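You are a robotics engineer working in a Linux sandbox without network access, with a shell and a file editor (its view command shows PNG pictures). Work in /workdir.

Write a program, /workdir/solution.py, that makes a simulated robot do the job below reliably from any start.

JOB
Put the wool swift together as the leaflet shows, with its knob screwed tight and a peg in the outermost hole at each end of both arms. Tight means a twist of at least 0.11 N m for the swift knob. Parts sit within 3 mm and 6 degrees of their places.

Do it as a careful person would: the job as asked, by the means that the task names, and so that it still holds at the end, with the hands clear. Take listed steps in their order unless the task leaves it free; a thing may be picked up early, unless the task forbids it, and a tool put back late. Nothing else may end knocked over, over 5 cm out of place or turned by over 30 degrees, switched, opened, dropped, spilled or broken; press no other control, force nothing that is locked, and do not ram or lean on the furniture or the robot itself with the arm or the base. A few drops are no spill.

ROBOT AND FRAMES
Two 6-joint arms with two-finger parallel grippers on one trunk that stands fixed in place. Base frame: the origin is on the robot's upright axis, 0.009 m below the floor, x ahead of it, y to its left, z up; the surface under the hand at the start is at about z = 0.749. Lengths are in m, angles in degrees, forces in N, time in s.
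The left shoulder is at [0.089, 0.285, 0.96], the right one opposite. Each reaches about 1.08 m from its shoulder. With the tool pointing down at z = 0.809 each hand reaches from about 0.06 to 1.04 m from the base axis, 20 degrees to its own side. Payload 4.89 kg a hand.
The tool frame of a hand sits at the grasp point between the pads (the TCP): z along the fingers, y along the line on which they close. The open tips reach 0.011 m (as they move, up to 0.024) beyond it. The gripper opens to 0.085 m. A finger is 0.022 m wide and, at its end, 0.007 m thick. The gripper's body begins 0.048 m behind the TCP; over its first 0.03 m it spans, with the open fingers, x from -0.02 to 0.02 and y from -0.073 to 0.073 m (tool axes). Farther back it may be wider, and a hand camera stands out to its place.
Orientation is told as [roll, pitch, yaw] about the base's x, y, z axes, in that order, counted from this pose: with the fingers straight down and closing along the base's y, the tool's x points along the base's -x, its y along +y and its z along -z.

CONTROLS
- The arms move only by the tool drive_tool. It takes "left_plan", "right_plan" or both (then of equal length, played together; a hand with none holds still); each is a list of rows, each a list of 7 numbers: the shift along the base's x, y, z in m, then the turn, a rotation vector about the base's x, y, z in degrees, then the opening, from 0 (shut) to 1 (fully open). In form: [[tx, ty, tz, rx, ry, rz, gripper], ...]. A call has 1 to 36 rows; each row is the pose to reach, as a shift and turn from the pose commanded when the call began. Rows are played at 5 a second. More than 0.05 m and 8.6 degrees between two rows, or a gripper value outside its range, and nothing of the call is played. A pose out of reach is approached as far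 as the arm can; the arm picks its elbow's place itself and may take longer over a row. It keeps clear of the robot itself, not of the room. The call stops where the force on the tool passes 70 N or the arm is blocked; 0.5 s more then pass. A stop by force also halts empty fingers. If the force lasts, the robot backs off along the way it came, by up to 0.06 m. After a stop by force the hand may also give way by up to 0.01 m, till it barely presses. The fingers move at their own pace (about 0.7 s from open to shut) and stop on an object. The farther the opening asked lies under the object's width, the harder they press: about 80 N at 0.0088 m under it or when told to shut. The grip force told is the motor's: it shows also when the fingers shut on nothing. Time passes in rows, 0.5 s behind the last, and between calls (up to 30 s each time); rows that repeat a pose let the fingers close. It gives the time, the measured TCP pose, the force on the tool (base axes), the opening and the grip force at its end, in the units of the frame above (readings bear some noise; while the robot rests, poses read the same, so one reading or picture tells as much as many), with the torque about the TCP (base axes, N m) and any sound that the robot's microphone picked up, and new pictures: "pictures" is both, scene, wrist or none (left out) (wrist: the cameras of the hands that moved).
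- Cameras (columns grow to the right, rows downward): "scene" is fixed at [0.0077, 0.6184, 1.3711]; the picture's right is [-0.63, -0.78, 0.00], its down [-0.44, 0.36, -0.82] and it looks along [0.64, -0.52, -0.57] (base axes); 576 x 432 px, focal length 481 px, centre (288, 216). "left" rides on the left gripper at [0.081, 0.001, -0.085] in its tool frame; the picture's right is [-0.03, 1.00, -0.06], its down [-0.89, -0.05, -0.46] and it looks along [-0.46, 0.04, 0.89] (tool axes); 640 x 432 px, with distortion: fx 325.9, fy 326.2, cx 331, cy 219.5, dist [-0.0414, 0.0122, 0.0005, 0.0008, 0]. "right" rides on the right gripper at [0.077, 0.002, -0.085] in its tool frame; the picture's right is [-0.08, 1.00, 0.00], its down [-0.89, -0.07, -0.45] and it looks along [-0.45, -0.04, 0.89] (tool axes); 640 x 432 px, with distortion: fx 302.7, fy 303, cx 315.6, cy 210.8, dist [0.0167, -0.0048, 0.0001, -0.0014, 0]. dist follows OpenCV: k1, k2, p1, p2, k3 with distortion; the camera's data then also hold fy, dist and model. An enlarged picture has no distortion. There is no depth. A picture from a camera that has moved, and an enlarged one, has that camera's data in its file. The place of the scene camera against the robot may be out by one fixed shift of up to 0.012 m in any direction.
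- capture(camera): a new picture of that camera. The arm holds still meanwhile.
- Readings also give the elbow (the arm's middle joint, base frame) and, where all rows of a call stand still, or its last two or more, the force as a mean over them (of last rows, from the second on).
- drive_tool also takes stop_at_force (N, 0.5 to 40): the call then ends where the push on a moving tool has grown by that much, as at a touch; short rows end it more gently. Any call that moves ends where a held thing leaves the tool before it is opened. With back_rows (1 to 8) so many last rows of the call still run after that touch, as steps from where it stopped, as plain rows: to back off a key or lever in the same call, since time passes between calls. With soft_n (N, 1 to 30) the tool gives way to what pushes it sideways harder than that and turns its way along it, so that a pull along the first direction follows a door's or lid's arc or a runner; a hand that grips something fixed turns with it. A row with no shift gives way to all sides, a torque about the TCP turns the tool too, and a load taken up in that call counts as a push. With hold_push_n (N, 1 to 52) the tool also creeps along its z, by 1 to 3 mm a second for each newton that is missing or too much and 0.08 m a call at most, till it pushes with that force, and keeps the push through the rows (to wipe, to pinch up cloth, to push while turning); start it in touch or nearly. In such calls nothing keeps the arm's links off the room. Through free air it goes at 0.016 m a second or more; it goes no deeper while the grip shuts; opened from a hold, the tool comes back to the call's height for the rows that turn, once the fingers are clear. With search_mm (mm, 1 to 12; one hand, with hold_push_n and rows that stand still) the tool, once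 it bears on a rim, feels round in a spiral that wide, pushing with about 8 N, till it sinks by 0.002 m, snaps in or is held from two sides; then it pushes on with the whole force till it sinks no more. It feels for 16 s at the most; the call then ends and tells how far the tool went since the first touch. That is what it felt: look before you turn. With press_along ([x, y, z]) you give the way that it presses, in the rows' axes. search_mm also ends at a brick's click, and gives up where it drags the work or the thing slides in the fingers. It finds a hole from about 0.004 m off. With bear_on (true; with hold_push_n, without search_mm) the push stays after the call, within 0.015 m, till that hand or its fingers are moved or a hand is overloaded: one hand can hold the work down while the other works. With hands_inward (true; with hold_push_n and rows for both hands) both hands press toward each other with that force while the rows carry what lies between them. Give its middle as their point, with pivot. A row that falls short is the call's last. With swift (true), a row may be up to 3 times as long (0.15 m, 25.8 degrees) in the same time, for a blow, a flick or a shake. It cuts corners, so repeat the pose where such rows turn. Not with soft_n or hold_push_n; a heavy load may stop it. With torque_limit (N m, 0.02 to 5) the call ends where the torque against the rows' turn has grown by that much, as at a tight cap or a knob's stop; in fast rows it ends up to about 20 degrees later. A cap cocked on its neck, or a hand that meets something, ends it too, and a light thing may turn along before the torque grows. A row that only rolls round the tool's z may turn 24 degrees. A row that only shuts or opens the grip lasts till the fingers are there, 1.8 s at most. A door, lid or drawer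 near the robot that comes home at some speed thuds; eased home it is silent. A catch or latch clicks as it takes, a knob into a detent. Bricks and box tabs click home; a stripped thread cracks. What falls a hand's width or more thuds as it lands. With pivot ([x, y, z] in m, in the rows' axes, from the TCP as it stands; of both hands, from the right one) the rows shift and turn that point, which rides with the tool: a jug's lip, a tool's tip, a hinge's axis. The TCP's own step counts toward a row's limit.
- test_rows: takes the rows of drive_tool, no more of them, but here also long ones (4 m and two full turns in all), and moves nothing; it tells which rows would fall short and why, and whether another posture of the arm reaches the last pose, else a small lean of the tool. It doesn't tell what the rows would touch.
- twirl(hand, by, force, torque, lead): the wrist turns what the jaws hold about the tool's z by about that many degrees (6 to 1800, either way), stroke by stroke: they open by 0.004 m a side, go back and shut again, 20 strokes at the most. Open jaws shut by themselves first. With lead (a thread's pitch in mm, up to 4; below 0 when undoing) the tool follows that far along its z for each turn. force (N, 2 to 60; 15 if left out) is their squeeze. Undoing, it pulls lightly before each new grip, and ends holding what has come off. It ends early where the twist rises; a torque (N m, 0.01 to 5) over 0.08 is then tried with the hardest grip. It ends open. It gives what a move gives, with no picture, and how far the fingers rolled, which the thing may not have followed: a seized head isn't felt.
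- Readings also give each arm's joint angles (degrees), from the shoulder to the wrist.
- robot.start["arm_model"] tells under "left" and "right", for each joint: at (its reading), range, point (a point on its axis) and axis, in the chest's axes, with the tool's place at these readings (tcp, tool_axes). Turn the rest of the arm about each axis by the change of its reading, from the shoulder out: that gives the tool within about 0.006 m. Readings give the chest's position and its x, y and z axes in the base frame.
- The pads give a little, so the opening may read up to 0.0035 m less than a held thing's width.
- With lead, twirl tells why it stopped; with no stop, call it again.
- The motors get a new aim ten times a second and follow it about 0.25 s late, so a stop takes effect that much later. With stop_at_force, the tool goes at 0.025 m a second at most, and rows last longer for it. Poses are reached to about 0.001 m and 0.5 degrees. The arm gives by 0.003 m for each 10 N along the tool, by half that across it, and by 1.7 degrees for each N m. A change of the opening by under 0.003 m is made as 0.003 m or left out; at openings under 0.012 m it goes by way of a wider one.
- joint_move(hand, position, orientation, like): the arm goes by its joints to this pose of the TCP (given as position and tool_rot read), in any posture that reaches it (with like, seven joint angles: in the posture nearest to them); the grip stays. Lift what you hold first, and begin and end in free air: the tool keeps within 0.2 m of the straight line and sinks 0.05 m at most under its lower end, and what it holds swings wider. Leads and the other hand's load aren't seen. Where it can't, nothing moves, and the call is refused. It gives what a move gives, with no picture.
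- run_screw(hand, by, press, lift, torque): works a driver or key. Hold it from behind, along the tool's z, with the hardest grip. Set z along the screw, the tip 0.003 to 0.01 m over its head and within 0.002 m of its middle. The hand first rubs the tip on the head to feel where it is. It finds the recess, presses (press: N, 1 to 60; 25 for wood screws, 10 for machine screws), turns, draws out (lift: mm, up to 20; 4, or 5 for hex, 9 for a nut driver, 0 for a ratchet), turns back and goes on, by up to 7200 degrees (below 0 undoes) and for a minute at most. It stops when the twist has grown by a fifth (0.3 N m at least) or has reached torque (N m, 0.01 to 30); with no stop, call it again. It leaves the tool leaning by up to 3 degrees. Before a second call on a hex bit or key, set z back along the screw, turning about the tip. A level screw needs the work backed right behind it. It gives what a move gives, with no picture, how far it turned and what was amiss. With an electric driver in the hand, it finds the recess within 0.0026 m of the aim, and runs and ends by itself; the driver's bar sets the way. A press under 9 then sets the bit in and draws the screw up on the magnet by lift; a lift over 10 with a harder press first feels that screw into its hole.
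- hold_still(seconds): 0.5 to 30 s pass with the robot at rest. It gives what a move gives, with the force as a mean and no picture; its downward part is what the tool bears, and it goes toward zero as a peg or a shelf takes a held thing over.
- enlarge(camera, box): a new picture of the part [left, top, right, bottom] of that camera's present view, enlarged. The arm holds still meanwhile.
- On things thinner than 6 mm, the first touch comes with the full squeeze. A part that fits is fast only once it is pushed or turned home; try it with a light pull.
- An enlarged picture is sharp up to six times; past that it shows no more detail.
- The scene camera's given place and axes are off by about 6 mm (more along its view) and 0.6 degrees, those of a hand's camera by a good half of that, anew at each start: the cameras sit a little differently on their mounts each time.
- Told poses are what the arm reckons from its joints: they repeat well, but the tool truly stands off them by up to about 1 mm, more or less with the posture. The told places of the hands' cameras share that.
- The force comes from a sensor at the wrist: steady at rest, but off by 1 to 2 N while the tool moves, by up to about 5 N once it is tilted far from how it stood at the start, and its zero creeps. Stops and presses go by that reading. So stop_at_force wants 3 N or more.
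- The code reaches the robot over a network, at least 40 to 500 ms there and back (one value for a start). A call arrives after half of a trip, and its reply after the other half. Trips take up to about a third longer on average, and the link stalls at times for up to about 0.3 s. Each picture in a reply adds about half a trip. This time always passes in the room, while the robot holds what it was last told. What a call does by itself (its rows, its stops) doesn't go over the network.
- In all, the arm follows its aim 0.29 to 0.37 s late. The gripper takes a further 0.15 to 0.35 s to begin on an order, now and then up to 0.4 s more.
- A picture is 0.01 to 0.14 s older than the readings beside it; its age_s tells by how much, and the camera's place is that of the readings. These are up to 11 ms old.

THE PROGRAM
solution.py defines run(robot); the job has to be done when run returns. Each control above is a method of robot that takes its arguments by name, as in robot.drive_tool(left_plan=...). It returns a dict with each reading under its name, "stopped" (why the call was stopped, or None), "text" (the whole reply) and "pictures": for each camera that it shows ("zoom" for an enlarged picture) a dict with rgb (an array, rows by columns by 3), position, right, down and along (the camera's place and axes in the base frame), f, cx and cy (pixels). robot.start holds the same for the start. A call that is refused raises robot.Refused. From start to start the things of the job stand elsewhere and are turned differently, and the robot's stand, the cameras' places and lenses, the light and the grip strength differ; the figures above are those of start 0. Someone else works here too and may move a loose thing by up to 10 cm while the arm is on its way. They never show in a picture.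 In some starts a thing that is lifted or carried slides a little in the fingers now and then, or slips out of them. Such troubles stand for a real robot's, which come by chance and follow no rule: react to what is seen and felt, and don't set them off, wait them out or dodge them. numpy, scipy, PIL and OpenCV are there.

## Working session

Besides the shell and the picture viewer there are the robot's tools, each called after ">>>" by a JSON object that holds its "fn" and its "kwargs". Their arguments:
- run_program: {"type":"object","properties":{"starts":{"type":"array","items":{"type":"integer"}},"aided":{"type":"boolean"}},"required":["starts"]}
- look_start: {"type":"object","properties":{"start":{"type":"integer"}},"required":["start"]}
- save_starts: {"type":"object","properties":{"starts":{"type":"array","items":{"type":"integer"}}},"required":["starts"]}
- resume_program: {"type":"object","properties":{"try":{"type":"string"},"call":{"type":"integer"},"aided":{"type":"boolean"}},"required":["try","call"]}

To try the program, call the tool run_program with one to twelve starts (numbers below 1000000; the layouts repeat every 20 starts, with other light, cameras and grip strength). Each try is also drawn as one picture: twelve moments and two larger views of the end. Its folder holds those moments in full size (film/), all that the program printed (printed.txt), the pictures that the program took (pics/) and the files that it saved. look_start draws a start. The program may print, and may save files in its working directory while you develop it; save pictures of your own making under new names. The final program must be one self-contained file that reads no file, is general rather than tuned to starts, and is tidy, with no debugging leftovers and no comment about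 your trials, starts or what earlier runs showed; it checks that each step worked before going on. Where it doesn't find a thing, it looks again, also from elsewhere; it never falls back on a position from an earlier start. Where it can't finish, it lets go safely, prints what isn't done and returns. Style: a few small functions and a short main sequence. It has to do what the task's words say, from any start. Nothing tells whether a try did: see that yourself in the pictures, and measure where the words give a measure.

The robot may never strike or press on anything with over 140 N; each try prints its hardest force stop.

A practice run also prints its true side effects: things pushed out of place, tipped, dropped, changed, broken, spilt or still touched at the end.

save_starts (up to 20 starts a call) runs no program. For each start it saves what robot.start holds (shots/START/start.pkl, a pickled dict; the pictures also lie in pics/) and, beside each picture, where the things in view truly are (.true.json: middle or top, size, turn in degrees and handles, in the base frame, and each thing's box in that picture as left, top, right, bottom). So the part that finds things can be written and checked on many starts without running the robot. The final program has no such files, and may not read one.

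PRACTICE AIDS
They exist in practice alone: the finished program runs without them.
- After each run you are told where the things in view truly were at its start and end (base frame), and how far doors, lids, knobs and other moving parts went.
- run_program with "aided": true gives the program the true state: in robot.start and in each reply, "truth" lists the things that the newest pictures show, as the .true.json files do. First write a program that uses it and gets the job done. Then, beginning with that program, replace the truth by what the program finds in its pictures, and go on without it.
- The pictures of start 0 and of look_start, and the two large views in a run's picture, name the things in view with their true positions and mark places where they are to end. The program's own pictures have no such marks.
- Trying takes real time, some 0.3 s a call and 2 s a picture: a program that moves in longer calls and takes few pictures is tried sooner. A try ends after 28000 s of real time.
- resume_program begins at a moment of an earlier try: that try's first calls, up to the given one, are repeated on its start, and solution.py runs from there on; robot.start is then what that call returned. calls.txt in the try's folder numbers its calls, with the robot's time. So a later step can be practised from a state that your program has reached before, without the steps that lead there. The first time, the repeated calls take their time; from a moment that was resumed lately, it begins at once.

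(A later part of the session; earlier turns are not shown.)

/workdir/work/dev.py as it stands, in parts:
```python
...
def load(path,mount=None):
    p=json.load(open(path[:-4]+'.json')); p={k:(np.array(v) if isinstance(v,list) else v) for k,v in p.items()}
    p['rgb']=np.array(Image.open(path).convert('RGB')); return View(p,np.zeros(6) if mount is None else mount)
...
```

>>> {"fn": "run_program", "kwargs": {"starts": [40,41,42,43,44,45,46,47,48,49,50,51], "aided": true}}

```text
start 40: the program ran to its end; ended at 953 s after 556 calls; force stops 0; side effects: none; picture: runs/022_start40/film.png
truly, at the start (base frame, m): swift spindle foot middle [0.688, 0.1, 0.794], turned -26.0 degrees; swift cross foot middle [0.519, -0.234, 0.759], turned -66.0 degrees; swift spacer middle [0.565, 0.293, 0.765], turned -63.0 degrees; swift arm middle [0.518, 0.228, 0.757], turned -87.0 degrees; swift arm middle [0.431, 0.226, 0.757], turned -77.0 degrees; swift washer middle [0.67, 0.458, 0.767], turned 47.0 degrees; swift washer middle [0.713, 0.418, 0.767], turned -151.0 degrees; swift peg middle [0.72, -0.071, 0.81], turned 72.0 degrees; swift peg middle [0.742, -0.115, 0.81], turned 171.0 degrees; swift peg middle [0.764, -0.159, 0.81], turned 30.0 degrees; swift peg middle [0.785, -0.202, 0.81], turned -33.0 degrees; swift knob middle [0.448, -0.024, 0.76], turned -113.0 degrees; swift peg block middle [0.753, -0.137, 0.76], turned -64.0 degrees; washer rest middle [0.691, 0.438, 0.759], turned -43.0 degrees
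truly, at the end (base frame, m): swift spindle foot middle [0.586, -0.208, 0.794], turned -66.0 degrees; swift cross foot middle [0.586, -0.208, 0.759], turned 25.0 degrees; swift spacer middle [0.587, -0.208, 0.785], turned -99.0 degrees; swift arm middle [0.586, -0.208, 0.814], turned 159.0 degrees; swift arm middle [0.587, -0.208, 0.814], turned -111.0 degrees; swift washer middle [0.587, -0.208, 0.824], turned 14.0 degrees; swift washer middle [0.586, -0.208, 0.804], turned 119.0 degrees; swift peg middle [0.412, -0.143, 0.861], turned 115.0 degrees; swift peg middle [0.76, -0.273, 0.861], turned -148.0 degrees; swift peg middle [0.652, -0.034, 0.861], turned 102.0 degrees; swift peg middle [0.521, -0.383, 0.86], turned 69.0 degrees; swift knob middle [0.586, -0.208, 0.839], turned 88.0 degrees; swift peg block middle [0.753, -0.137, 0.76], turned -64.0 degrees; washer rest middle [0.691, 0.438, 0.759], turned -43.0 degrees
calls 556 real 1136 s cpu 33

start 41: the program ran to its end; ended at 1093 s after 572 calls; force stops 0; side effects: none; picture: runs/022_start41/film.png
truly, at the start (base frame, m): 
truly, at the end (base frame, m): swift spindle foot middle [0.603, -0.232, 0.795], turned 134.0 degrees; swift cross foot middle [0.603, -0.232, 0.756], turned -135.0 degrees; swift spacer middle [0.604, -0.233, 0.785], turned -14.0 degrees; swift arm middle [0.603, -0.232, 0.817], turned 180.0 degrees; swift arm middle [0.603, -0.232, 0.817], turned 90.0 degrees; swift washer middle [0.604, -0.232, 0.828], turned 55.0 degrees; swift washer middle [0.604, -0.232, 0.806], turned -164.0 degrees; swift peg middle [0.604, -0.029, 0.868], turned 106.0 degrees; swift peg middle [0.603, -0.436, 0.868], turned 159.0 degrees; swift peg middle [0.4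, -0.23, 0.868], turned -80.0 degrees; swift peg middle [0.807, -0.233, 0.868], turned -44.0 degrees; swift knob middle [0.603, -0.232, 0.844], turned -77.0 degrees; swift peg block middle [0.798, -0.085, 0.758], turned -78.0 degrees; washer rest middle [0.713, 0.467, 0.757], turned -109.0 degrees
calls 572 real 1247 s cpu 34

start 42: the program ran to its end; ended at 1006 s after 607 calls; force stops 0; side effects: none; picture: runs/022_start42/film.png
truly, at the start (base frame, m): 
truly, at the end (base frame, m): swift spindle foot middle [0.683, -0.143, 0.797], turned 121.0 degrees; swift cross foot middle [0.683, -0.143, 0.758], turned 32.0 degrees; swift spacer middle [0.683, -0.143, 0.787], turned 68.0 degrees; swift arm middle [0.683, -0.143, 0.82], turned -13.0 degrees; swift arm middle [0.683, -0.143, 0.819], turned 77.0 degrees; swift washer middle [0.683, -0.142, 0.831], turned 38.0 degrees; swift washer middle [0.683, -0.142, 0.808], turned -115.0 degrees; swift peg middle [0.884, -0.187, 0.871], turned -146.0 degrees; swift peg middle [0.483, -0.098, 0.871], turned -70.0 degrees; swift peg middle [0.638, -0.343, 0.871], turned -128.0 degrees; swift peg middle [0.729, 0.057, 0.871], turned -6.0 degrees; swift knob middle [0.683, -0.143, 0.847], turned -4.0 degrees; swift peg block middle [0.823, -0.358, 0.76], turned -121.0 degrees
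calls 607 real 1235 s cpu 34

start 43: the program ran to its end; ended at 1327 s after 851 calls; force stops 0; side effects: none; picture: runs/022_start43/film.png
truly, at the start (base frame, m): 
truly, at the end (base frame, m): swift spindle foot middle [0.611, -0.206, 0.79], turned 80.0 degrees; swift cross foot middle [0.611, -0.206, 0.754], turned 170.0 degrees; swift spacer middle [0.611, -0.206, 0.781], turned 153.0 degrees; swift arm middle [0.611, -0.205, 0.811], turned 126.0 degrees; swift arm middle [0.611, -0.205, 0.811], turned -145.0 degrees; swift washer middle [0.611, -0.205, 0.821], turned -6.0 degrees; swift peg middle [0.756, -0.313, 0.765], turned -76.0 degrees; swift peg middle [0.501, -0.051, 0.858], turned 18.0 degrees; swift peg middle [0.455, -0.314, 0.858], turned 169.0 degrees; swift peg middle [0.766, -0.097, 0.858], turned 170.0 degrees; swift knob middle [0.611, -0.206, 0.836], turned 60.0 degrees; swift peg block middle [0.813, -0.259, 0.755], turned -95.0 degrees; washer rest middle [0.716, 0.362, 0.754], turned -101.0 degrees
Trouble: no peg was seen.
Trouble: no peg was seen.
Trouble: no peg was seen.
Trouble: no peg was seen.
Trouble: no peg was seen.
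Trouble: no peg was seen.
Not done: set peg 4
calls 851 real 1535 s cpu 56

start 44: the program ran to its end; ended at 1056 s after 639 calls; force stops 0; side effects: none; picture: runs/022_start44/film.png
truly, at the start (base frame, m): 
truly, at the end (base frame, m): swift spindle foot middle [0.544, 0.0, 0.782], turned -40.0 degrees; swift cross foot middle [0.544, 0.0, 0.745], turned 50.0 degrees; swift spacer middle [0.544, 0.0, 0.772], turned -76.0 degrees; swift arm middle [0.544, 0.0, 0.803], turned -175.0 degrees; swift arm middle [0.544, 0.0, 0.803], turned 95.0 degrees; swift washer middle [0.543, 0.0, 0.813], turned 53.0 degrees; swift peg middle [0.717, -0.153, 0.798], turned 159.0 degrees; swift peg middle [0.685, -0.193, 0.798], turned 5.0 degrees; swift peg middle [0.654, -0.234, 0.798], turned 99.0 degrees; swift peg middle [0.623, -0.274, 0.798], turned -140.0 degrees; swift knob middle [0.544, 0.0, 0.835], turned -114.0 degrees; swift peg block middle [0.67, -0.213, 0.746], turned -128.0 degrees; washer rest middle [0.797, 0.354, 0.745], turned -77.0 degrees
Trouble: the knob was not seen where it should be.
Trouble: the knob was not seen where it should be.
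Trouble: the knob was not seen where it should be.
Trouble: the knob was not seen where it should be.
Trouble: the knob was not seen where it should be.
Trouble: the knob was not seen where it should be.
Not done: tighten the knob, set peg 1, set peg 2, set peg 3, set peg 4
calls 639 real 941 s cpu 39

start 45: the program ran to its end; ended at 1095 s after 583 calls; force stops 0; side effects: none; picture: runs/022_start45/film.png
truly, at the start (base frame, m): 
truly, at the end (base frame, m): swift spindle foot middle [0.603, -0.12, 0.777], turned -176.0 degrees; swift cross foot middle [0.602, -0.12, 0.744], turned 95.0 degrees; swift spacer middle [0.603, -0.12, 0.769], turned 119.0 degrees; swift arm middle [0.603, -0.12, 0.797], turned -130.0 degrees; swift arm middle [0.603, -0.12, 0.796], turned -40.0 degrees; swift washer middle [0.603, -0.12, 0.806], turned -134.0 degrees; swift washer middle [0.602, -0.12, 0.787], turned -97.0 degrees; swift peg middle [0.716, 0.016, 0.841], turned -54.0 degrees; swift peg middle [0.489, -0.256, 0.841], turned -13.0 degrees; swift peg middle [0.739, -0.233, 0.841], turned 49.0 degrees; swift peg middle [0.466, -0.007, 0.841], turned -124.0 degrees; swift knob middle [0.603, -0.12, 0.82], turned -98.0 degrees; swift peg block middle [0.817, -0.374, 0.745], turned -97.0 degrees
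calls 583 real 1242 s cpu 34

start 46: the program ran to its end; ended at 1188 s after 674 calls; force stops 0; side effects: none; picture: runs/022_start46/film.png
truly, at the start (base frame, m): 
truly, at the end (base frame, m): swift spindle foot middle [0.616, 0.024, 0.79], turned -129.0 degrees; swift cross foot middle [0.616, 0.023, 0.753], turned 141.0 degrees; swift spacer middle [0.616, 0.024, 0.781], turned 81.0 degrees; swift arm middle [0.616, 0.024, 0.811], turned 96.0 degrees; swift arm middle [0.616, 0.024, 0.811], turned -174.0 degrees; swift washer middle [0.617, 0.023, 0.821], turned 58.0 degrees; swift peg middle [0.871, -0.068, 0.807], turned -106.0 degrees; swift peg middle [0.878, -0.118, 0.807], turned 161.0 degrees; swift peg middle [0.885, -0.168, 0.807], turned 87.0 degrees; swift peg middle [0.891, -0.219, 0.807], turned 66.0 degrees; swift knob middle [0.75, -0.112, 0.754], turned 172.0 degrees; washer rest middle [0.851, 0.446, 0.754], turned -77.0 degrees
Trouble: the lower arm slipped out of the fingers.
Trouble: no cross foot was seen.
Trouble: no cross foot was seen.
Trouble: no cross foot was seen.
Trouble: no knob was seen.
Trouble: no knob was seen.
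Not done: fit the knob, tighten the knob, set peg 1, set peg 2, set peg 3, set peg 4
calls 674 real 984 s cpu 57

start 47: the program ran to its end; ended at 1450 s after 872 calls; force stops 0; side effects: sw peg1 on the floor; picture: runs/022_start47/film.png
truly, at the start (base frame, m): 
truly, at the end (base frame, m): swift spindle foot middle [0.659, -0.125, 0.789], turned 132.0 degrees; swift cross foot middle [0.659, -0.126, 0.752], turned -138.0 degrees; swift spacer middle [0.659, -0.125, 0.78], turned 0.0 degrees; swift arm middle [0.659, -0.125, 0.81], turned 170.0 degrees; swift arm middle [0.659, -0.125, 0.81], turned -100.0 degrees; swift washer middle [0.659, -0.125, 0.82], turned 31.0 degrees; swift peg middle [0.858, -0.011, 0.75], turned 177.0 degrees; swift peg middle [0.445, 0.088, 0.01], turned -169.0 degrees; swift peg middle [0.637, -0.316, 0.866], turned 125.0 degrees; swift peg middle [0.848, -0.16, 0.857], turned 107.0 degrees; swift knob middle [0.659, -0.125, 0.836], turned 138.0 degrees; washer rest middle [0.78, 0.394, 0.753], turned -58.0 degrees; swift peg block middle [0.88, -0.275, 0.754], turned -51.0 degrees
553 sound thud
Trouble: the arm end was not seen where it should be.
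Trouble: no peg was seen.
Trouble: no peg was seen.
Trouble: no peg was seen.
Trouble: no peg was seen.
Trouble: no peg was seen.
Not done: set peg 2, set peg 3, set peg 4
calls 872 real 1499 s cpu 55

start 48: the program ran to its end; ended at 1096 s after 624 calls; force stops 0; side effects: none; picture: runs/022_start48/film.png
truly, at the start (base frame, m): 
truly, at the end (base frame, m): swift spindle foot middle [0.623, -0.096, 0.783], turned -40.0 degrees; swift cross foot middle [0.623, -0.096, 0.749], turned -129.0 degrees; swift spacer middle [0.623, -0.096, 0.775], turned 65.0 degrees; swift arm middle [0.623, -0.096, 0.803], turned 6.0 degrees; swift arm middle [0.623, -0.096, 0.803], turned 96.0 degrees; swift washer middle [0.622, -0.096, 0.813], turned -113.0 degrees; swift washer middle [0.623, -0.096, 0.793], turned 9.0 degrees; swift peg middle [0.804, -0.077, 0.849], turned -170.0 degrees; swift peg middle [0.442, -0.115, 0.849], turned -124.0 degrees; swift peg middle [0.642, -0.277, 0.848], turned 5.0 degrees; swift peg middle [0.605, 0.085, 0.848], turned -41.0 degrees; swift knob middle [0.623, -0.096, 0.828], turned -106.0 degrees; washer rest middle [0.699, 0.369, 0.749], turned -140.0 degrees; swift peg block middle [0.8, -0.213, 0.75], turned -84.0 degrees
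calls 624 real 1318 s cpu 34

start 49: the program ran to its end; ended at 1661 s after 1026 calls; force stops 0; side effects: none; picture: runs/022_start49/film.png
truly, at the start (base frame, m): 
truly, at the end (base frame, m): swift spindle foot middle [0.675, -0.14, 0.779], turned 166.0 degrees; swift cross foot middle [0.675, -0.14, 0.742], turned 76.0 degrees; swift spacer middle [0.675, -0.14, 0.77], turned 12.0 degrees; swift arm middle [0.675, -0.141, 0.801], turned -128.0 degrees; swift arm middle [0.675, -0.141, 0.801], turned -39.0 degrees; swift washer middle [0.675, -0.141, 0.812], turned 86.0 degrees; swift peg middle [0.739, 0.082, 0.74], turned -132.0 degrees; swift peg middle [0.558, -0.302, 0.858], turned 66.0 degrees; swift peg middle [0.87, -0.138, 0.74], turned -143.0 degrees; swift peg middle [0.803, -0.479, 0.796], turned -72.0 degrees; swift knob middle [0.675, -0.14, 0.827], turned -21.0 degrees; washer rest middle [0.792, 0.195, 0.742], turned -97.0 degrees; swift peg block middle [0.837, -0.408, 0.743], turned -116.0 degrees
605 sound thud
Trouble: the arm end was not seen where it should be.
Trouble: the arm end was not seen where it should be.
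Trouble: the arm end was not seen where it should be.
Trouble: the arm end was not seen where it should be.
Trouble: the arm end was not seen where it should be.
Trouble: the arm end was not seen where it should be.
Not done: set peg 1, set peg 2, set peg 3, set peg 4
calls 1026 real 1756 s cpu 59

start 50: the program ran to its end; ended at 1042 s after 574 calls; force stops 0; side effects: none; picture: runs/022_start50/film.png
truly, at the start (base frame, m): 
truly, at the end (base frame, m): swift spindle foot middle [0.658, -0.144, 0.779], turned 125.0 degrees; swift cross foot middle [0.658, -0.144, 0.742], turned -144.0 degrees; swift spacer middle [0.659, -0.144, 0.77], turned -106.0 degrees; swift arm middle [0.659, -0.143, 0.801], turned 171.0 degrees; swift arm middle [0.658, -0.143, 0.801], turned -99.0 degrees; swift washer middle [0.658, -0.144, 0.812], turned 43.0 degrees; swift washer middle [0.658, -0.143, 0.79], turned 62.0 degrees; swift peg middle [0.854, -0.174, 0.85], turned -53.0 degrees; swift peg middle [0.464, -0.113, 0.85], turned -97.0 degrees; swift peg middle [0.689, 0.052, 0.85], turned 8.0 degrees; swift peg middle [0.628, -0.338, 0.85], turned 57.0 degrees; swift knob middle [0.658, -0.144, 0.827], turned -114.0 degrees
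calls 574 real 1250 s cpu 32

start 51: the program ran to its end; ended at 1124 s after 548 calls; force stops 0; side effects: none; picture: runs/022_start51/film.png
truly, at the start (base frame, m): 
truly, at the end (base frame, m): swift spindle foot middle [0.659, -0.095, 0.796], turned 180.0 degrees; swift cross foot middle [0.659, -0.095, 0.758], turned 91.0 degrees; swift spacer middle [0.659, -0.095, 0.786], turned -139.0 degrees; swift arm middle [0.659, -0.095, 0.817], turned -134.0 degrees; swift arm middle [0.659, -0.095, 0.817], turned 136.0 degrees; swift washer middle [0.659, -0.095, 0.828], turned -92.0 degrees; swift washer middle [0.658, -0.095, 0.806], turned -55.0 degrees; swift peg middle [0.796, 0.047, 0.866], turned -19.0 degrees; swift peg middle [0.523, -0.238, 0.866], turned -68.0 degrees; swift peg middle [0.802, -0.232, 0.866], turned -23.0 degrees; swift peg middle [0.517, 0.041, 0.866], turned 36.0 degrees; swift knob middle [0.659, -0.095, 0.843], turned -17.0 degrees; washer rest middle [0.761, 0.319, 0.759], turned -102.0 degrees; swift peg block middle [0.722, -0.368, 0.76], turned -108.0 degrees
calls 548 real 1226 s cpu 32
```

```bash
cd /workdir && cat > work/pegs.py <<'EOF'
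import re,sys,glob
for run in sorted(glob.glob('/workdir/runs/%s_start*'%sys.argv[1])):
    import pickle,numpy as np
    r=pickle.load(open(run+'/rec.pkl','rb')); out=[]
    for g,vs,kw,t,q,who in r['fits']:
        if who=='enters': out.append('%.1f'%((t[1][2]-g[1][2])*1000))
        elif g[0]=='arm end' and len(vs)==2: out.append('\n    END q%.2f'%q)
        elif g[0]=='arm end' and kw.get('shift')==(1.5,3,0): out.append('| q%.2f'%q)
    print(run[-11:],' '.join(out))
EOF
python work/pegs.py 022
```

```text
022_start40 
    END q0.76 | q0.84 -3.0 | q0.82 0.4 0.0 0.5 
    END q0.73 | q0.94 0.2 0.2 -0.1 
    END q0.84 | q0.79 0.3 0.1 0.1 
    END q0.84 | q0.89 -0.3 -0.6 0.1
022_start41 
    END q0.99 | q0.81 0.2 0.1 -0.2 
    END q1.00 | q0.82 0.3 0.7 0.5 
    END q0.86 | q0.83 -0.1 -0.3 -0.2 
    END q0.92 | q0.88 -0.1 -0.4 -0.1
022_start42 
    END q0.97 | q0.82 0.1 -0.2 0.0 
    END q0.94 | q0.73 -1.4 -1.6 -3.6 | q0.69 -0.7 -0.9 -3.8 | q0.71 -4.1 | q0.67 1.5 1.6 -3.5 | q0.77 -0.8 -1.5 -1.0 
    END q0.88 | q0.79 0.6 0.2 0.8 
    END q0.96 | q0.81 0.1 0.2 0.0
022_start43 
    END q0.90 | q0.81 0.1 0.2 0.2 
    END q0.98 | q0.93 -3.0 | q0.88 0.2 -0.1 0.1 
    END q0.89 | q0.80 -0.4 -1.0 -0.9 
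    END q0.91 | q0.90 -0.3 -0.3 -0.3
022_start44 
022_start45 
    END q0.97 | q0.81 0.2 0.1 -0.1 
    END q0.84 | q0.88 -1.0 -0.7 -0.6 
    END q1.00 | q0.84 -0.2 0.2 -2.6 | q0.85 -2.9 | q0.80 -3.2 | q0.84 -3.4 | q0.85 -0.3 -0.4 -0.5 
    END q0.75 | q0.81 -1.1 -1.4 -2.1
022_start46 
022_start47 
    END q0.97 | q0.81 0.6 0.5 0.6 
    END q0.99 | q0.88 -1.8 1.4 0.5 
    END q0.85 | q0.80 -3.1 | q0.82 -3.2 | q0.78 -0.1 -0.7 -0.4 
    END q0.88 | q0.81 -4.0 | q0.14 
    END q0.97 | q0.81 -0.0 0.1 -0.3
022_start48 
    END q0.97 | q0.88 0.3 0.4 0.2 
    END q0.98 | q0.92 -0.6 -1.3 -1.0 
    END q0.86 | q0.88 0.4 0.3 -3.0 | q0.82 0.4 0.3 0.7 
    END q0.82 | q0.86 0.4 0.4 -0.0
022_start49 
    END q0.83 | q0.84 -0.5 -0.6 -0.7 
    END q0.60 | q0.90 -1.0 -1.0 -1.0 
    END q0.95 | q0.78 0.6 0.5 0.2 
    END q0.94 | q0.84 -0.3 0.2 -5.0 | q0.85 -3.3 | q0.26 
    END q0.06 
    END q0.09 
    END q0.03 
    END q0.07 
    END q0.05
022_start50 
    END q0.99 | q0.76 0.8 0.8 0.8 
    END q0.85 | q0.88 -0.0 0.6 0.6 
    END q0.76 | q0.82 0.3 1.2 0.3 
    END q0.86 | q0.88 0.2 -0.8 -0.7
022_start51 
    END q0.75 | q0.77 -0.1 0.3 0.4 
    END q0.75 | q0.83 0.3 -0.8 0.5 
    END q0.80 | q0.76 0.6 0.6 -0.1 
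    END q0.95 | q0.86 0.5 -0.4 0.9
```

```bash
cd /workdir && n=$(grep -n "slipped" runs/022_start46/log.txt | head -1 | cut -d: -f1); sed -n "$((n-14)),$((n+12))p" runs/022_start46/log.txt | cut -c1-250; grep -E "FIT.*(foot|knob)|TROUBLE|== " runs/022_start46/log.txt | cut -c1-130 | head -70
```

```text
  94  168.1 l n=7 [0.7001 0.4604 0.9062] [0.0, 3.3, 84.6] w47.9 F [ 0.3  0.4 -0.6] Tz -0.01  
  95  169.5 l n=3 [0.6858 0.3821 0.9061] [0.1, -0.1, 86.6] w47.9 F [ 0.4  0.7 -1.6] Tz 0.0  
  97  171.6 l n=5 [0.5462 0.3913 0.9053] [0.0, 0.0, 86.6] w47.9 F [-0.3  0.5 -0.7] Tz 0.0  
  FIT 29 lower arm n=2 q=0.80 [0.6152 0.3762 0.7585] d [ 0.  -0.  -0.5] r [ 0.  0. -0.] yaw 86.5 s 1.010
  FIT 30 upper arm n=2 q=0.57 [0.615  0.3741 0.7586] d [-2.  -0.  -0.5] r [ 0.  0. -0.] yaw 86.5 s 1.010
== fetch lower arm lower arm call 98
  99  173.9 l n=3 [0.618  0.419  0.9059] [0.1, 0.0, 86.6] w47.9 F [-0.4  0.  -0.8] Tz 0.0  
 100  179.5 l n=24 [0.6179 0.4192 0.7954] [0.1, 0.0, 86.6] w47.9 F [ 0.3  0.1 -0.2] Tz 0.0 {'stop_at_force': 5} 
  FIT 31 lower arm n=1 q=0.74 [0.6151 0.3767 0.7585] d [0.5 0.1 0. ] r [ 0.  0. -0.] yaw 86.5 s 1.010
 102  182.0 l n=7 [0.6172 0.4201 0.7698] [-0.4, 0.1, 86.1] w47.9 F [-0.1  0.5 -1. ] Tz 0.02 {'stop_at_force': 5} 
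 103  184.2 l n=4 [0.6172 0.4202 0.7698] [-0.4, 0.1, 86.1] w32.6 F [ 0.3  0.7 -0.2] Tz 0.01  
== set_down left lower arm call 103
== put left lower arm 0.7453833566774675 call 103
 104  185.8 l n=7 [0.6173 0.4205 0.8694] [-0.2, -0.1, 86.1] w0.0 F [-0.5  0.5 -0.2] Tz 0.0  stopped in row 5 (left hand): the held thing left the tool; the commanded pose is now the measured one
!! TROUBLE in put the lower arm slipped out of the fingers
!! TROUBLE in set_down the lower arm slipped out of the fingers
!! TROUBLE in set_up_foot the lower arm slipped out of the fingers
== let_go call 104
 105  188.2 l n=4 [0.6174 0.4205 0.8695] [-0.1, -0.1, 86.1] w49.0 F [-0.7  0.6 -0.5] Tz -0.01  
 106  189.8 r n=4 [ 0.4197 -0.6001  1.0797] [-0.1, 0.0, -0.1] w85.3 F [ 0.4 -0.9  1. ] Tz 0.0  
== survey 0.04 call 106
 107  192.2 l n=8 [0.6173 0.4203 1.0299] [-0.1, -0.1, 86.1] w49.0 F [ 0.1  0.3 -0.5] Tz 0.0  
 108  195.6 l n=13 [0.4193 0.5996 1.0803] [-0.2, 0.0, -0.1] w49.0 F [-0.2  0.3 -0.4] Tz 0.0  
 109  197.4 l n=5 [0.4606 0.4903 1.1396] [0.1, 6.2, -0.1] w49.0 F [ 0.2  0.7 -0.2] Tz -0.01  
 111  200.4 l n=9 [0.4597 0.1898 1.1402] [-0.1, 5.9, 0.4] w49.0 F [-0.3  0.5 -0.1] Tz 0.0  
 113  202.7 l n=6 [0.6199 0.1901 1.1403] [0.2, 0.2, 0.0] w49.0 F [-0.6  0.2  0.6] Tz -0.01  
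 115  204.8 l n=5 [0.7604 0.1903 1.1396] [-0.2, -14.1, 0.0] w49.0 F [-0.1  0.  -0.6] Tz -0.01  
== survey 0 call 0
== set_up_foot call 65
== locate lower arm call 65
== locate spindle foot call 73
  FIT 22 spindle foot n=2 q=0.85 [0.8545 0.0789 0.7627] d [ 4.9  0.1 -0.3] r [0.  0.  0.1] yaw 20.1 s 1.010
  FIT 23 cross foot n=2 q=0.54 [0.8547 0.079  0.7628] d [ 5.2  0.1 -0.2] r [0.  0.  0.1] yaw 20.1 s 1.010
== fetch upper arm upper arm call 81
== set_down left upper arm call 86
== put left upper arm 0.7452513813644364 call 86
== fetch lower arm lower arm call 98
== set_down left lower arm call 103
== put left lower arm 0.7453833566774675 call 103
!! TROUBLE in put the lower arm slipped out of the fingers
!! TROUBLE in set_down the lower arm slipped out of the fingers
!! TROUBLE in set_up_foot the lower arm slipped out of the fingers
== let_go call 104
== survey 0.04 call 106
== set_up_foot call 134
== locate lower arm call 134
== locate spindle foot call 142
  FIT 36 spindle foot n=2 q=0.83 [0.8544 0.0789 0.7633] d [ 4.9 -1.9  0.3] r [0.  0.  0.1] yaw 20.1 s 1.010
  FIT 37 cross foot n=2 q=0.53 [0.8548 0.079  0.7634] d [ 5.3 -1.9  0.3] r [0.  0.  0.2] yaw 20.2 s 1.010
== fetch lower arm lower arm call 150
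== set_down left lower arm call 155
== put left lower arm 0.7457505980634628 call 155
== fetch spindle foot spindle foot call 172
  FIT 43 spindle foot n=1 q=0.82 [0.8544 0.0791 0.7633] d [0.  0.2 0. ] r [ 0.  0. -0.] yaw 20.1 s 1.010
== put left spindle foot 0.7458243928410064 call 178
  FIT 44 spindle foot n=1 q=0.52 [0.5197 0.1592 0.7817] d [-1.2  0.2 -0.1] r [ 0.1 -0.   0. ] yaw 45.1 s 1.010
  FIT 45 spindle foot n=1 q=0.81 [0.5206 0.1595 0.7781] d [-0.3 -0.2 -3.8] r [ 0.  -2.8  0. ] yaw 45.1 s 1.010
== inspect spindle foot left call 196
  FIT 46 spindle foot n=2 q=0.72 [0.5206 0.1595 0.7626] d [ 0.1 -0.8 -0.7] r [0.  0.  0.3] yaw 45.4 s 1.010
== add_part call 201
== locate cross foot cross foot call 201
  FIT 47 spindle foot n=2 q=0.25 [ 0.8746 -0.1129  0.7634] d [ 4.3 -7.6  0.4] r [ 0.   0.  -0.8] yaw 97.8 s 1.010
  FIT 48 cross foot n=2 q=0.24 [ 0.8753 -0.1176  0.7633] d [-0.4 -7.6  0.3] r [ 0.   0.  -0.9] yaw 97.7 s 1.010
!! TROUBLE in locate no cross foot was seen
!! TROUBLE in add_part no cross foot was seen
== let_go call 206
== survey -0.04 call 208
== set_up_foot call 235
== locate lower arm call 235
== locate spindle foot call 239
  FIT 51 spindle foot n=2 q=0.86 [0.5204 0.1595 0.7624] d [-1.8  2.4 -0.6] r [ 0.   0.  -2.6] yaw 45.4 s 1.010
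  FIT 52 cross foot n=2 q=0.53 [0.5212 0.1603 0.7624] d [-0.7  2.3 -0.6] r [ 0.   0.  -2.6] yaw 45.4 s 1.010
== fetch spindle foot spindle foot call 243
  FIT 53 spindle foot n=1 q=0.81 [0.5203 0.1597 0.7624] d [0.1 0.2 0. ] r [ 0.   0.  -0.2] yaw 45.2 s 1.010
== put left spindle foot 0.7458243928410064 call 248
  FIT 54 spindle foot n=1 q=0.81 [0.5198 0.1517 0.7814] d [-0.1 -0.4  0.5] r [-0.1 -0.   0. ] yaw 50.2 s 1.010
  FIT 55 spindle foot n=1 q=0.81 [0.5198 0.1516 0.7818] d [-0.2 -0.5  0.9] r [-0.1 -0.5  0. ] yaw 50.2 s 1.010
== inspect spindle foot left call 265
  FIT 56 spindle foot n=2 q=0.83 [0.52   0.1528 0.7628] d [0.6 0.5 0.4] r [0.  0.  0.4] yaw 50.8 s 1.010
== add_part call 270
== locate cross foot cross foot call 270
  FIT 57 spindle foot n=2 q=0.23 [ 0.8816 -0.1639  0.7639] d [ 5.9 -8.4  0.9] r [0.  0.  0.8] yaw 97.5 s 1.010
  FIT 58 cross foot n=2 q=0.20 [ 0.8822 -0.1676  0.7638] d [ 2.3 -8.6  0.7] r [0.  0.  0.8] yaw 97.5 s 1.010
!! TROUBLE in locate no cross foot was seen
!! TROUBLE in add_part no cross foot was seen
== let_go call 276
== survey 0.02 call 278
== set_up_foot call 305
== locate lower arm call 305
== locate spindle foot call 313
  FIT 63 spindle foot n=2 q=0.85 [0.5201 0.1528 0.7626] d [-1.5  1.9 -0.5] r [ 0.   0.  -1.9] yaw 50.8 s 1.010
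  FIT 64 cross foot n=2 q=0.50 [0.5203 0.153  0.7625] d [-1.1  1.9 -0.5] r [ 0.   0.  -1.9] yaw 50.8 s 1.010
== fetch spindle foot spindle foot call 318
  FIT 65 spindle foot n=1 q=0.82 [0.52   0.1532 0.7626] d [0.3 0.4 0. ] r [ 0.   0.  -0.1] yaw 50.7 s 1.010
== put left spindle foot 0.7458243928410064 call 323
  FIT 66 spindle foot n=1 q=0.81 [0.5202 0.1527 0.7815] d [-0.1 -0.3  0.7] r [-0.1 -0.   0.1] yaw 45.6 s 1.010
  FIT 67 spindle foot n=1 q=0.77 [0.5202 0.1527 0.7818] d [-0.1 -0.3  1. ] r [-0.1 -0.   0.1] yaw 45.6 s 1.010
```

```bash
cd /workdir && for s in 43 47; do echo "--- $s"; n=$(grep -nE "TRUTH swift peg \[.*\] -?[0-9.]+ ([1-9][0-9]+) \[" runs/022_start$s/log.txt | head -1 | cut -d: -f1); sed -n "$((n-32)),$((n+10))p" runs/022_start$s/log.txt | grep -v "TRUTH swift \(washer\|knob\|spacer\)" | cut -c1-150; done
```

```text
--- 43
      TRUTH swift peg [0.815, -0.234, 0.987] 100.0 0 [0.932, 1.042]
 437  799.9 r n=9 [ 0.8142 -0.2347  1.0289] [0.3, -0.2, 58.6] w16.1 F [-0.6 -0.7 -1. ] Tz -0.01  
      TRUTH swift peg [0.455, -0.129, 0.986] 16.0 1 [0.931, 1.041]
 438  803.2 r n=13 [ 0.4554 -0.129   1.0281] [0.0, -0.2, -25.0] w16.1 F [-0.4 -0.3 -0.6] Tz 0.0  
      TRUTH swift peg [0.455, -0.129, 0.986] 16.0 1 [0.932, 1.041]
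      TRUTH swift peg [0.53, 0.032, 0.987] 17.0 1 [0.932, 1.042]
 440  805.2 r n=6 [0.5305 0.0324 1.0288] [0.1, 0.1, -25.0] w16.1 F [-0.8 -0.9 -0.6] Tz 0.01  
      TRUTH swift peg [0.53, 0.032, 0.987] 17.0 1 [0.933, 1.042]
  FIT 90 arm end n=2 q=0.98 [ 0.5015 -0.051   0.8185] d [ 0.3 -1.2  0.2] r [0. 0. 0.] yaw 124.9 s 0.993
      TRUTH swift peg [0.501, -0.052, 0.987] 16.0 1 [0.932, 1.042]
 442  807.0 r n=4 [ 0.5012 -0.0508  1.0291] [-0.4, 0.0, -25.4] w16.1 F [-0.6 -0.3 -0.6] Tz 0.0  
      TRUTH swift peg [0.501, -0.052, 0.888] 17.0 0 [0.834, 0.943]
 443  811.9 r n=21 [ 0.5009 -0.0513  0.93  ] [0.2, -0.5, -24.9] w16.1 F [-1.  -0.6 -0.2] Tz 0.0 {'stop_at_force': 5} 
  FIT 91 peg n=2 q=0.91 [ 0.5013 -0.0514  0.9426] d [ 0.   0.1 -0. ] r [-0.5 -0.1 -0. ] yaw -24.9 s 0.993
  FIT 92 peg n=2 q=0.91 [ 0.5014 -0.0515  0.9425] d [ 0.1  0.1 -0.1] r [-0.5 -0.   0. ] yaw -24.9 s 0.993
  FIT 93 arm end n=1 q=0.93 [ 0.5018 -0.0511  0.8185] d [-0.2 -0.2  0. ] r [0. 0. 0.] yaw 124.9 s 0.993
      TRUTH swift peg [0.502, -0.051, 0.876] 16.0 0 [0.821, 0.93]
 446  814.0 r n=4 [ 0.5013 -0.0509  0.9178] [0.6, -0.2, -25.4] w16.1 F [-0.9 -0.2 -0.4] Tz 0.02 {'stop_at_force': 5} 
      TRUTH swift arm [0.61, -0.206, 0.811] 125.0 1 [0.8, 0.822]
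      TRUTH swift arm [0.61, -0.206, 0.811] -145.0 179 [0.802, 0.819]
      TRUTH swift peg [0.719, -0.361, 0.861] -15.0 1 [0.806, 0.915]
      TRUTH swift peg [0.502, -0.051, 0.87] 16.0 0 [0.815, 0.924]
 447  815.9 r n=6 [ 0.5014 -0.0508  0.9119] [0.6, -0.1, -25.4] w16.1 F [-0.6 -0.3 -0.1] Tz 0.02 {'stop_at_force': 3.5} 
  FIT 94 arm end n=1 q=0.73 [ 0.5017 -0.0508  0.8155] d [ 0.3 -0.1 -3. ] r [0. 0. 0.] yaw 124.9 s 0.993
      TRUTH swift spindle foot [0.611, -0.206, 0.79] 80.0 0 [0.744, 0.836]
      TRUTH swift cross foot [0.611, -0.206, 0.754] 170.0 180 [0.744, 0.764]
      TRUTH swift arm [0.611, -0.205, 0.811] 126.0 0 [0.803, 0.819]
      TRUTH swift arm [0.611, -0.205, 0.811] -145.0 180 [0.803, 0.819]
      TRUTH swift peg [0.756, -0.313, 0.765] -76.0 71 [0.736, 0.793]
      TRUTH swift peg [0.501, -0.051, 0.889] 17.0 1 [0.835, 0.944]
      TRUTH swift peg [0.81, -0.284, 0.806] 102.0 0 [0.752, 0.861]
 449  819.3 r n=12 [ 0.5016 -0.051   0.9316] [0.6, -0.2, -25.4] w16.1 F [-0.7 -0.8 -0.8] Tz 0.01  
      TRUTH swift peg [0.5, -0.05, 0.888] 17.0 2 [0.833, 0.943]
 450  820.6 r n=2 [ 0.5012 -0.05    0.93  ] [0.3, 0.2, -24.9] w16.1 F [-0.8 -0.5 -0.7] Tz 0.0 {'stop_at_force': 5} 
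  FIT 95 peg n=2 q=0.90 [ 0.5014 -0.0502  0.9425] d [-0.4 -0.2 -0.1] r [-0.6  0.8 -0. ] yaw -24.9 s 0.993
  FIT 96 peg n=2 q=0.90 [ 0.5015 -0.0503  0.9423] d [-0.2 -0.2 -0.2] r [-0.6  0.8 -0. ] yaw -24.9 s 0.993
  FIT 97 arm end n=1 q=0.88 [ 0.5    -0.0516  0.8185] d [0.6 1.7 0. ] r [0. 0. 0.] yaw 124.9 s 0.993
      TRUTH swift peg [0.501, -0.051, 0.876] 18.0 0 [0.822, 0.931]
--- 47
 465  867.7 r n=4 [ 0.4669 -0.1161  0.9195] [-0.2, -0.2, 26.9] w16.5 F [0.  0.4 0.5] Tz 0.01 {'stop_at_force': 5} 
      TRUTH swift peg [0.467, -0.116, 0.877] -158.0 0 [0.822, 0.932]
 466  868.8 r n=2 [ 0.4677 -0.1165  0.9195] [-0.2, -0.2, 26.9] w16.5 F [-0.5  0.3  0.5] Tz 0.01  
      TRUTH swift arm [0.659, -0.126, 0.81] 177.0 1 [0.8, 0.82]
      TRUTH swift arm [0.659, -0.126, 0.81] -93.0 179 [0.801, 0.818]
      TRUTH swift peg [0.85, -0.136, 0.86] 129.0 1 [0.805, 0.915]
      TRUTH swift peg [0.467, -0.116, 0.87] -158.0 0 [0.815, 0.925]
 467  870.8 r n=6 [ 0.4682 -0.1163  0.9128] [-0.2, -0.2, 26.9] w16.5 F [-1.   0.5  0.6] Tz 0.01 {'stop_at_force': 3.5} 
  FIT 101 arm end n=1 q=0.73 [ 0.4669 -0.1169  0.8163] d [ 0.3  0.1 -1.8] r [0. 0. 0.] yaw 176.9 s 1.003
      TRUTH swift spindle foot [0.659, -0.125, 0.789] 132.0 0 [0.742, 0.836]
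      TRUTH swift cross foot [0.659, -0.125, 0.752] -138.0 180 [0.742, 0.763]
      TRUTH swift arm [0.659, -0.125, 0.81] 178.0 1 [0.799, 0.821]
      TRUTH swift arm [0.659, -0.125, 0.81] -92.0 179 [0.798, 0.823]
      TRUTH swift peg [0.851, -0.136, 0.858] 133.0 4 [0.802, 0.914]
      TRUTH swift peg [0.467, -0.117, 0.866] -158.0 1 [0.811, 0.921]
 469  872.6 r n=4 [ 0.4681 -0.1165  0.9089] [-0.2, -0.2, 26.9] w16.5 F [ 0.  -0.1  0. ] Tz 0.0 {'stop_at_force': 3.5} 
      TRUTH swift arm [0.659, -0.125, 0.811] 177.0 3 [0.801, 0.821]
      TRUTH swift arm [0.659, -0.125, 0.811] -93.0 179 [0.8, 0.823]
      TRUTH swift peg [0.852, -0.134, 0.859] 132.0 0 [0.804, 0.914]
      TRUTH swift peg [0.468, -0.116, 0.866] -158.0 0 [0.811, 0.921]
  FIT 102 arm end n=1 q=0.53 [ 0.4677 -0.1176  0.8195] d [-0.5  0.8  1.4] r [0. 0. 0.] yaw 176.9 s 1.003
      TRUTH swift arm [0.659, -0.125, 0.81] 178.0 0 [0.801, 0.819]
      TRUTH swift arm [0.659, -0.125, 0.81] -92.0 180 [0.801, 0.818]
      TRUTH swift peg [0.853, -0.114, 0.866] 135.0 21 [0.81, 0.921]
      TRUTH swift peg [0.467, -0.116, 0.86] -158.0 0 [0.804, 0.915]
 471  874.9 r n=6 [ 0.468  -0.1163  0.9023] [-0.2, -0.2, 26.9] w16.5 F [-0.7  0.2  0.3] Tz 0.03 {'stop_at_force': 3.5} 
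  FIT 103 arm end n=1 q=0.50 [ 0.4674 -0.1174  0.8186] d [-0.2  0.6  0.5] r [0. 0. 0.] yaw 176.9 s 1.003
      TRUTH swift arm [0.659, -0.125, 0.81] 178.0 0 [0.802, 0.818]
      TRUTH swift peg [0.853, -0.114, 0.866] 135.0 21 [0.81, 0.922]
      TRUTH swift peg [0.467, -0.116, 0.858] -161.0 0 [0.803, 0.913]
 473  877.1 r n=4 [ 0.468  -0.1163  0.9023] [-0.2, -0.2, 26.9] w31.9 F [-0.8  0.2  0.4] Tz 0.02  
== set_peg arm end call 473
== locate peg peg call 473
 474  878.6 r n=4 [ 0.4681 -0.1163  0.9571] [-0.2, -0.2, 26.9] w31.9 F [-0.3  0.1 -0.2] Tz -0.02  
```

```bash
cd /workdir && cat > work/exp_head.py <<'EOF'
import numpy as np
class X:
    def __init__(s, robot, side="right"): s.robot, s.side = robot, side; s.show(robot.start, "start")
    def show(s, r, tag=""):
        h = s.side
        tr = [(t["name"][6:9], t["centre"], t["tilt"], t["foot_top_z"]) for t in r.get("truth") or [] if t["name"] in ("swift arm", "swift peg")]
        arms = " ".join("%d[%d]" % (t[2] if t[2] < 90 else 180 - t[2], round((t[3][1] - t[3][0]) * 1000)) for t in tr if t[0] == "arm")
        pegs = " ".join("%s/%d" % (t[1], t[2]) for t in tr if t[0] == "peg" and (t[1][2] > 0.83 or t[2] > 10))
        if h + "_position" in r: print(tag, r["time_s"], r[h + "_position"], r[h + "_tool_rot"][:2], r[h + "_ft_force"], "arms", arms, pegs, r.get("sound", ""), (r["stopped"] or "")[:30])
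        return r
    def drive(s, rows, tag="", grip=0, **kw):
        return s.show(s.robot.drive_tool(**{s.side + "_plan": [[*map(float, row), grip] for row in rows]}, **kw), tag)
    def move(s, x, y, z, n=1, **kw):
        return s.drive([[x * k / n / 1000, y * k / n / 1000, z * k / n / 1000, 0, 0, 0] for k in range(1, n + 1)], "%.1f %.1f %.1f" % (x, y, z), **kw)
    def wait(s, t=0.5): return s.show(s.robot.hold_still(seconds=t), "wait")
EOF
cat work/exp_head.py - > solution.py <<'EOF'
def run(robot):
    x = X(robot)
    for i in range(5): x.wait()
    for i in range(12): x.move(0, 0, 0.5)
    for i in range(3): x.wait()
    for i in range(12): x.move(0, 0, -0.5)
    for i in range(3): x.wait()
    x.move(0, 0, 20, 10)
    for i in range(3): x.wait()
EOF
```

```text
(no output)
```

>>> {"fn": "resume_program", "kwargs": {"try": "022_start43", "call": 448, "aided": true}}

```text
start 43: the program ran to its end; ended at 856 s after 39 calls; force stops 0; side effects: sw peg1 is still touched; picture: runs/023_start43/film.png
truly, at the start (base frame, m): 
truly, at the end (base frame, m): swift spindle foot middle [0.611, -0.206, 0.79], turned 80.0 degrees; swift cross foot middle [0.611, -0.206, 0.754], turned 170.0 degrees; swift spacer middle [0.611, -0.206, 0.781], turned 153.0 degrees; swift arm middle [0.611, -0.205, 0.811], turned 126.0 degrees; swift arm middle [0.611, -0.205, 0.811], turned -145.0 degrees; swift washer middle [0.611, -0.205, 0.821], turned -7.0 degrees; swift washer middle [0.611, -0.205, 0.8], turned -152.0 degrees; swift peg middle [0.755, -0.313, 0.765], turned -76.0 degrees; swift peg middle [0.501, -0.051, 0.889], turned 17.0 degrees; swift peg middle [0.81, -0.284, 0.806], turned 102.0 degrees; swift peg middle [0.806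, -0.334, 0.806], turned -138.0 degrees; swift knob middle [0.611, -0.206, 0.836], turned 60.0 degrees; swift peg block middle [0.813, -0.259, 0.755], turned -95.0 degrees
, -0.8] arms 0[16] 0[16] [0.755, -0.313, 0.765]/72 [0.501, -0.051, 0.874]/1  
0.0 0.0 -0.5 838.2 [0.5012, -0.051, 0.9167] [0.6, -0.2] [-0.8, -0.6, -0.7] arms 0[16] 0[16] [0.755, -0.313, 0.765]/72 [0.501, -0.051, 0.874]/1  
0.0 0.0 -0.5 839.1 [0.5013, -0.051, 0.9157] [0.6, -0.2] [-0.4, -0.3, -0.5] arms 0[16] 0[16] [0.755, -0.313, 0.765]/72 [0.501, -0.051, 0.873]/1  
0.0 0.0 -0.5 840.0 [0.5012, -0.051, 0.9158] [0.6, -0.2] [-0.4, -0.4, -0.6] arms 0[16] 0[16] [0.755, -0.313, 0.765]/72 [0.501, -0.051, 0.873]/1  
0.0 0.0 -0.5 840.9 [0.5016, -0.051, 0.9146] [0.6, -0.2] [-0.8, -0.7, -0.4] arms 0[16] 0[16] [0.755, -0.313, 0.765]/72 [0.501, -0.051, 0.872]/1  
0.0 0.0 -0.5 841.8 [0.5016, -0.051, 0.9146] [0.6, -0.2] [-0.6, -0.7, -0.4] arms 0[16] 0[16] [0.755, -0.313, 0.765]/72 [0.501, -0.051, 0.872]/1  
0.0 0.0 -0.5 842.7 [0.5013, -0.0511, 0.9133] [0.6, -0.2] [-0.8, -0.5, -0.5] arms 0[16] 0[16] [0.755, -0.313, 0.765]/72 [0.501, -0.051, 0.871]/1  
0.0 0.0 -0.5 843.6 [0.5013, -0.0511, 0.9134] [0.6, -0.2] [-0.5, -0.9, -0.4] arms 0[16] 0[16] [0.755, -0.313, 0.765]/72 [0.501, -0.051, 0.871]/1  
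0.0 0.0 -0.5 844.5 [0.5013, -0.0509, 0.9124] [0.6, -0.2] [-0.9, -0.4, -0.6] arms 0[16] 0[16] [0.755, -0.313, 0.765]/72 [0.501, -0.051, 0.87]/1  
0.0 0.0 -0.5 845.4 [0.5012, -0.0509, 0.9125] [0.6, -0.2] [-0.6, -0.3, -0.5] arms 0[16] 0[16] [0.755, -0.313, 0.765]/72 [0.501, -0.051, 0.87]/1  
0.0 0.0 -0.5 846.3 [0.5015, -0.0509, 0.9113] [0.6, -0.2] [-0.9, -0.6, -0.2] arms 0[16] 0[16] [0.755, -0.313, 0.765]/72 [0.501, -0.051, 0.869]/1  
wait 847.4 [0.5015, -0.0509, 0.9114] [0.6, -0.2] [-1.1, -0.5, -0.2] arms 0[16] 0[16] [0.755, -0.313, 0.765]/72 [0.501, -0.051, 0.869]/1  
wait 848.4 [0.5015, -0.0509, 0.9114] [0.6, -0.2] [-0.8, -0.5, -0.4] arms 0[16] 0[16] [0.755, -0.313, 0.765]/72 [0.501, -0.051, 0.869]/1  
wait 849.5 [0.5015, -0.0509, 0.9114] [0.6, -0.2] [-0.8, -0.5, -0.1] arms 0[16] 0[16] [0.755, -0.313, 0.765]/72 [0.501, -0.051, 0.869]/1  
0.0 0.0 20.0 852.2 [0.5013, -0.051, 0.931] [0.6, -0.2] [-0.8, -0.5, -1.0] arms 0[16] 0[16] [0.755, -0.313, 0.765]/72 [0.501, -0.051, 0.889]/1  
wait 853.3 [0.5014, -0.0509, 0.931] [0.6, -0.2] [-0.7, -0.2, -0.9] arms 0[16] 0[16] [0.755, -0.313, 0.765]/72 [0.501, -0.051, 0.889]/1  
wait 854.4 [0.5014, -0.0509, 0.931] [0.6, -0.2] [-0.8, -0.1, -1.0] arms 0[16] 0[16] [0.755, -0.313, 0.765]/72 [0.501, -0.051, 0.889]/1  
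wait 855.5 [0.5014, -0.0509, 0.931] [0.6, -0.2] [-1.0, -0.4, -1.3] arms 0[16] 0[16] [0.755, -0.313, 0.765]/72 [0.501, -0.051, 0.889]/1
```

```bash
cd /workdir && head -22 runs/023_start43/printed.txt | cut -c1-160; grep -n "enlarge" runs/022_start43/calls.txt | awk -F'[: ]' '{n++; if($2>=444 && $2<=452) print n, $0}'; ls runs/022_start43/pics | grep png | sed -n '108,125p'
```

```text
start 816.1 [0.5012, -0.0509, 0.9118] [0.6, -0.1] [-0.7, -0.4, -0.3] arms 1[22] 1[17] [0.719, -0.361, 0.861]/1 [0.502, -0.051, 0.87]/0  
wait 817.3 [0.5012, -0.0509, 0.9117] [0.6, -0.2] [-0.4, -0.4, -0.4] arms 0[16] 0[16] [0.755, -0.313, 0.767]/77 [0.501, -0.051, 0.87]/1  
wait 818.4 [0.5012, -0.0509, 0.9117] [0.6, -0.2] [-0.3, -0.5, -0.6] arms 0[16] 0[16] [0.755, -0.313, 0.765]/72 [0.501, -0.051, 0.87]/1  
wait 819.4 [0.5012, -0.0509, 0.9117] [0.6, -0.2] [-0.5, -0.2, -0.3] arms 0[16] 0[16] [0.755, -0.313, 0.765]/72 [0.501, -0.051, 0.87]/1  
wait 820.5 [0.5012, -0.0509, 0.9117] [0.6, -0.2] [-0.5, -0.3, -0.5] arms 0[16] 0[16] [0.755, -0.313, 0.765]/72 [0.501, -0.051, 0.87]/1  
wait 821.6 [0.5012, -0.0509, 0.9117] [0.6, -0.2] [-0.6, -0.5, -0.6] arms 0[16] 0[16] [0.755, -0.313, 0.765]/72 [0.501, -0.051, 0.87]/1  
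0.0 0.0 0.5 822.5 [0.5012, -0.0509, 0.9117] [0.6, -0.2] [-0.5, -0.3, -0.6] arms 0[16] 0[16] [0.755, -0.313, 0.765]/72 [0.501, -0.051, 0.87]/1  
0.0 0.0 0.5 823.4 [0.5013, -0.0508, 0.9127] [0.6, -0.2] [-0.3, 0.0, -0.6] arms 0[16] 0[16] [0.755, -0.313, 0.765]/72 [0.501, -0.051, 0.871]/1  
0.0 0.0 0.5 824.3 [0.5013, -0.0508, 0.9126] [0.6, -0.2] [-0.4, 0.4, -0.5] arms 0[16] 0[16] [0.755, -0.313, 0.765]/72 [0.501, -0.051, 0.871]/1  
0.0 0.0 0.5 825.2 [0.5013, -0.051, 0.9136] [0.6, -0.2] [-0.4, -0.3, -0.4] arms 0[16] 0[16] [0.755, -0.313, 0.765]/72 [0.501, -0.051, 0.872]/1  
0.0 0.0 0.5 826.1 [0.5013, -0.051, 0.9136] [0.6, -0.2] [-0.5, -0.1, -0.3] arms 0[16] 0[16] [0.755, -0.313, 0.765]/72 [0.501, -0.051, 0.872]/1  
0.0 0.0 0.5 827.0 [0.5015, -0.051, 0.9146] [0.6, -0.2] [-0.7, -0.1, -0.6] arms 0[16] 0[16] [0.755, -0.313, 0.765]/72 [0.501, -0.051, 0.873]/1  
0.0 0.0 0.5 827.9 [0.5014, -0.051, 0.9146] [0.6, -0.2] [-0.4, -0.2, -0.5] arms 0[16] 0[16] [0.755, -0.313, 0.765]/72 [0.501, -0.051, 0.873]/1  
0.0 0.0 0.5 828.8 [0.5012, -0.0508, 0.9158] [0.6, -0.2] [-0.8, -0.4, -0.5] arms 0[16] 0[16] [0.755, -0.313, 0.765]/72 [0.501, -0.051, 0.874]/1  
0.0 0.0 0.5 829.7 [0.5012, -0.0508, 0.9157] [0.6, -0.2] [-0.8, -0.4, -0.6] arms 0[16] 0[16] [0.755, -0.313, 0.765]/72 [0.501, -0.051, 0.874]/1  
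0.0 0.0 0.5 830.5 [0.5013, -0.0508, 0.9166] [0.6, -0.2] [-0.5, -0.1, -0.3] arms 0[16] 0[16] [0.755, -0.313, 0.765]/72 [0.501, -0.051, 0.875]/1  
0.0 0.0 0.5 831.4 [0.5013, -0.0508, 0.9165] [0.6, -0.2] [-0.5, -0.4, -0.6] arms 0[16] 0[16] [0.755, -0.313, 0.765]/72 [0.501, -0.051, 0.875]/1  
0.0 0.0 0.5 832.3 [0.5013, -0.0509, 0.9177] [0.6, -0.2] [-0.8, -0.4, -0.5] arms 0[16] 0[16] [0.755, -0.313, 0.765]/72 [0.501, -0.051, 0.876]/1  
wait 833.4 [0.5013, -0.0509, 0.9177] [0.6, -0.2] [-0.7, -0.6, -0.6] arms 0[16] 0[16] [0.755, -0.313, 0.765]/72 [0.501, -0.051, 0.875]/1  
wait 834.5 [0.5013, -0.0509, 0.9177] [0.6, -0.2] [-0.5, -0.4, -0.6] arms 0[16] 0[16] [0.755, -0.313, 0.765]/72 [0.501, -0.051, 0.876]/1  
wait 835.6 [0.5013, -0.0509, 0.9177] [0.6, -0.2] [-0.8, -0.4, -0.4] arms 0[16] 0[16] [0.755, -0.313, 0.765]/72 [0.501, -0.051, 0.876]/1  
0.0 0.0 -0.5 836.5 [0.5013, -0.0509, 0.9177] [0.6, -0.2] [-0.6, -0.6, -0.7] arms 0[16] 0[16] [0.755, -0.313, 0.765]/72 [0.501, -0.051, 0.875]/1  
103 444:444 812.0 s enlarge
104 445:445 812.1 s enlarge
105 448:448 816.1 s enlarge
106 451:451 820.6 s enlarge
107 452:452 820.8 s enlarge
457_zoom.png
458_zoom.png
471_zoom.png
473_zoom.png
475_zoom.png
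479_zoom.png
481_zoom.png
484_zoom.png
490_zoom.png
492_zoom.png
495_zoom.png
496_zoom.png
499_zoom.png
502_zoom.png
503_zoom.png
516_zoom.png
519_zoom.png
521_zoom.png
```

```bash
cd /workdir && sed -i 's/^        return r$/        else: print(tag, r.get("time_s"), "arms", arms, pegs)\n        return r/' work/exp_head.py && cat >> work/exp_head.py <<'EOF'
    def peek(s): return s.show(s.robot.test_rows(**{s.side + "_plan": [[0, 0, 0, 0, 0, 0, 0]]}), "peek")
EOF
cat work/exp_head.py - > solution.py <<'EOF'
def run(robot):
    x = X(robot)
    print([t for t in robot.start["truth"] if t["name"]=="swift peg"][0])
    for i in range(14): x.peek()
EOF
```

```text
(no output)
```

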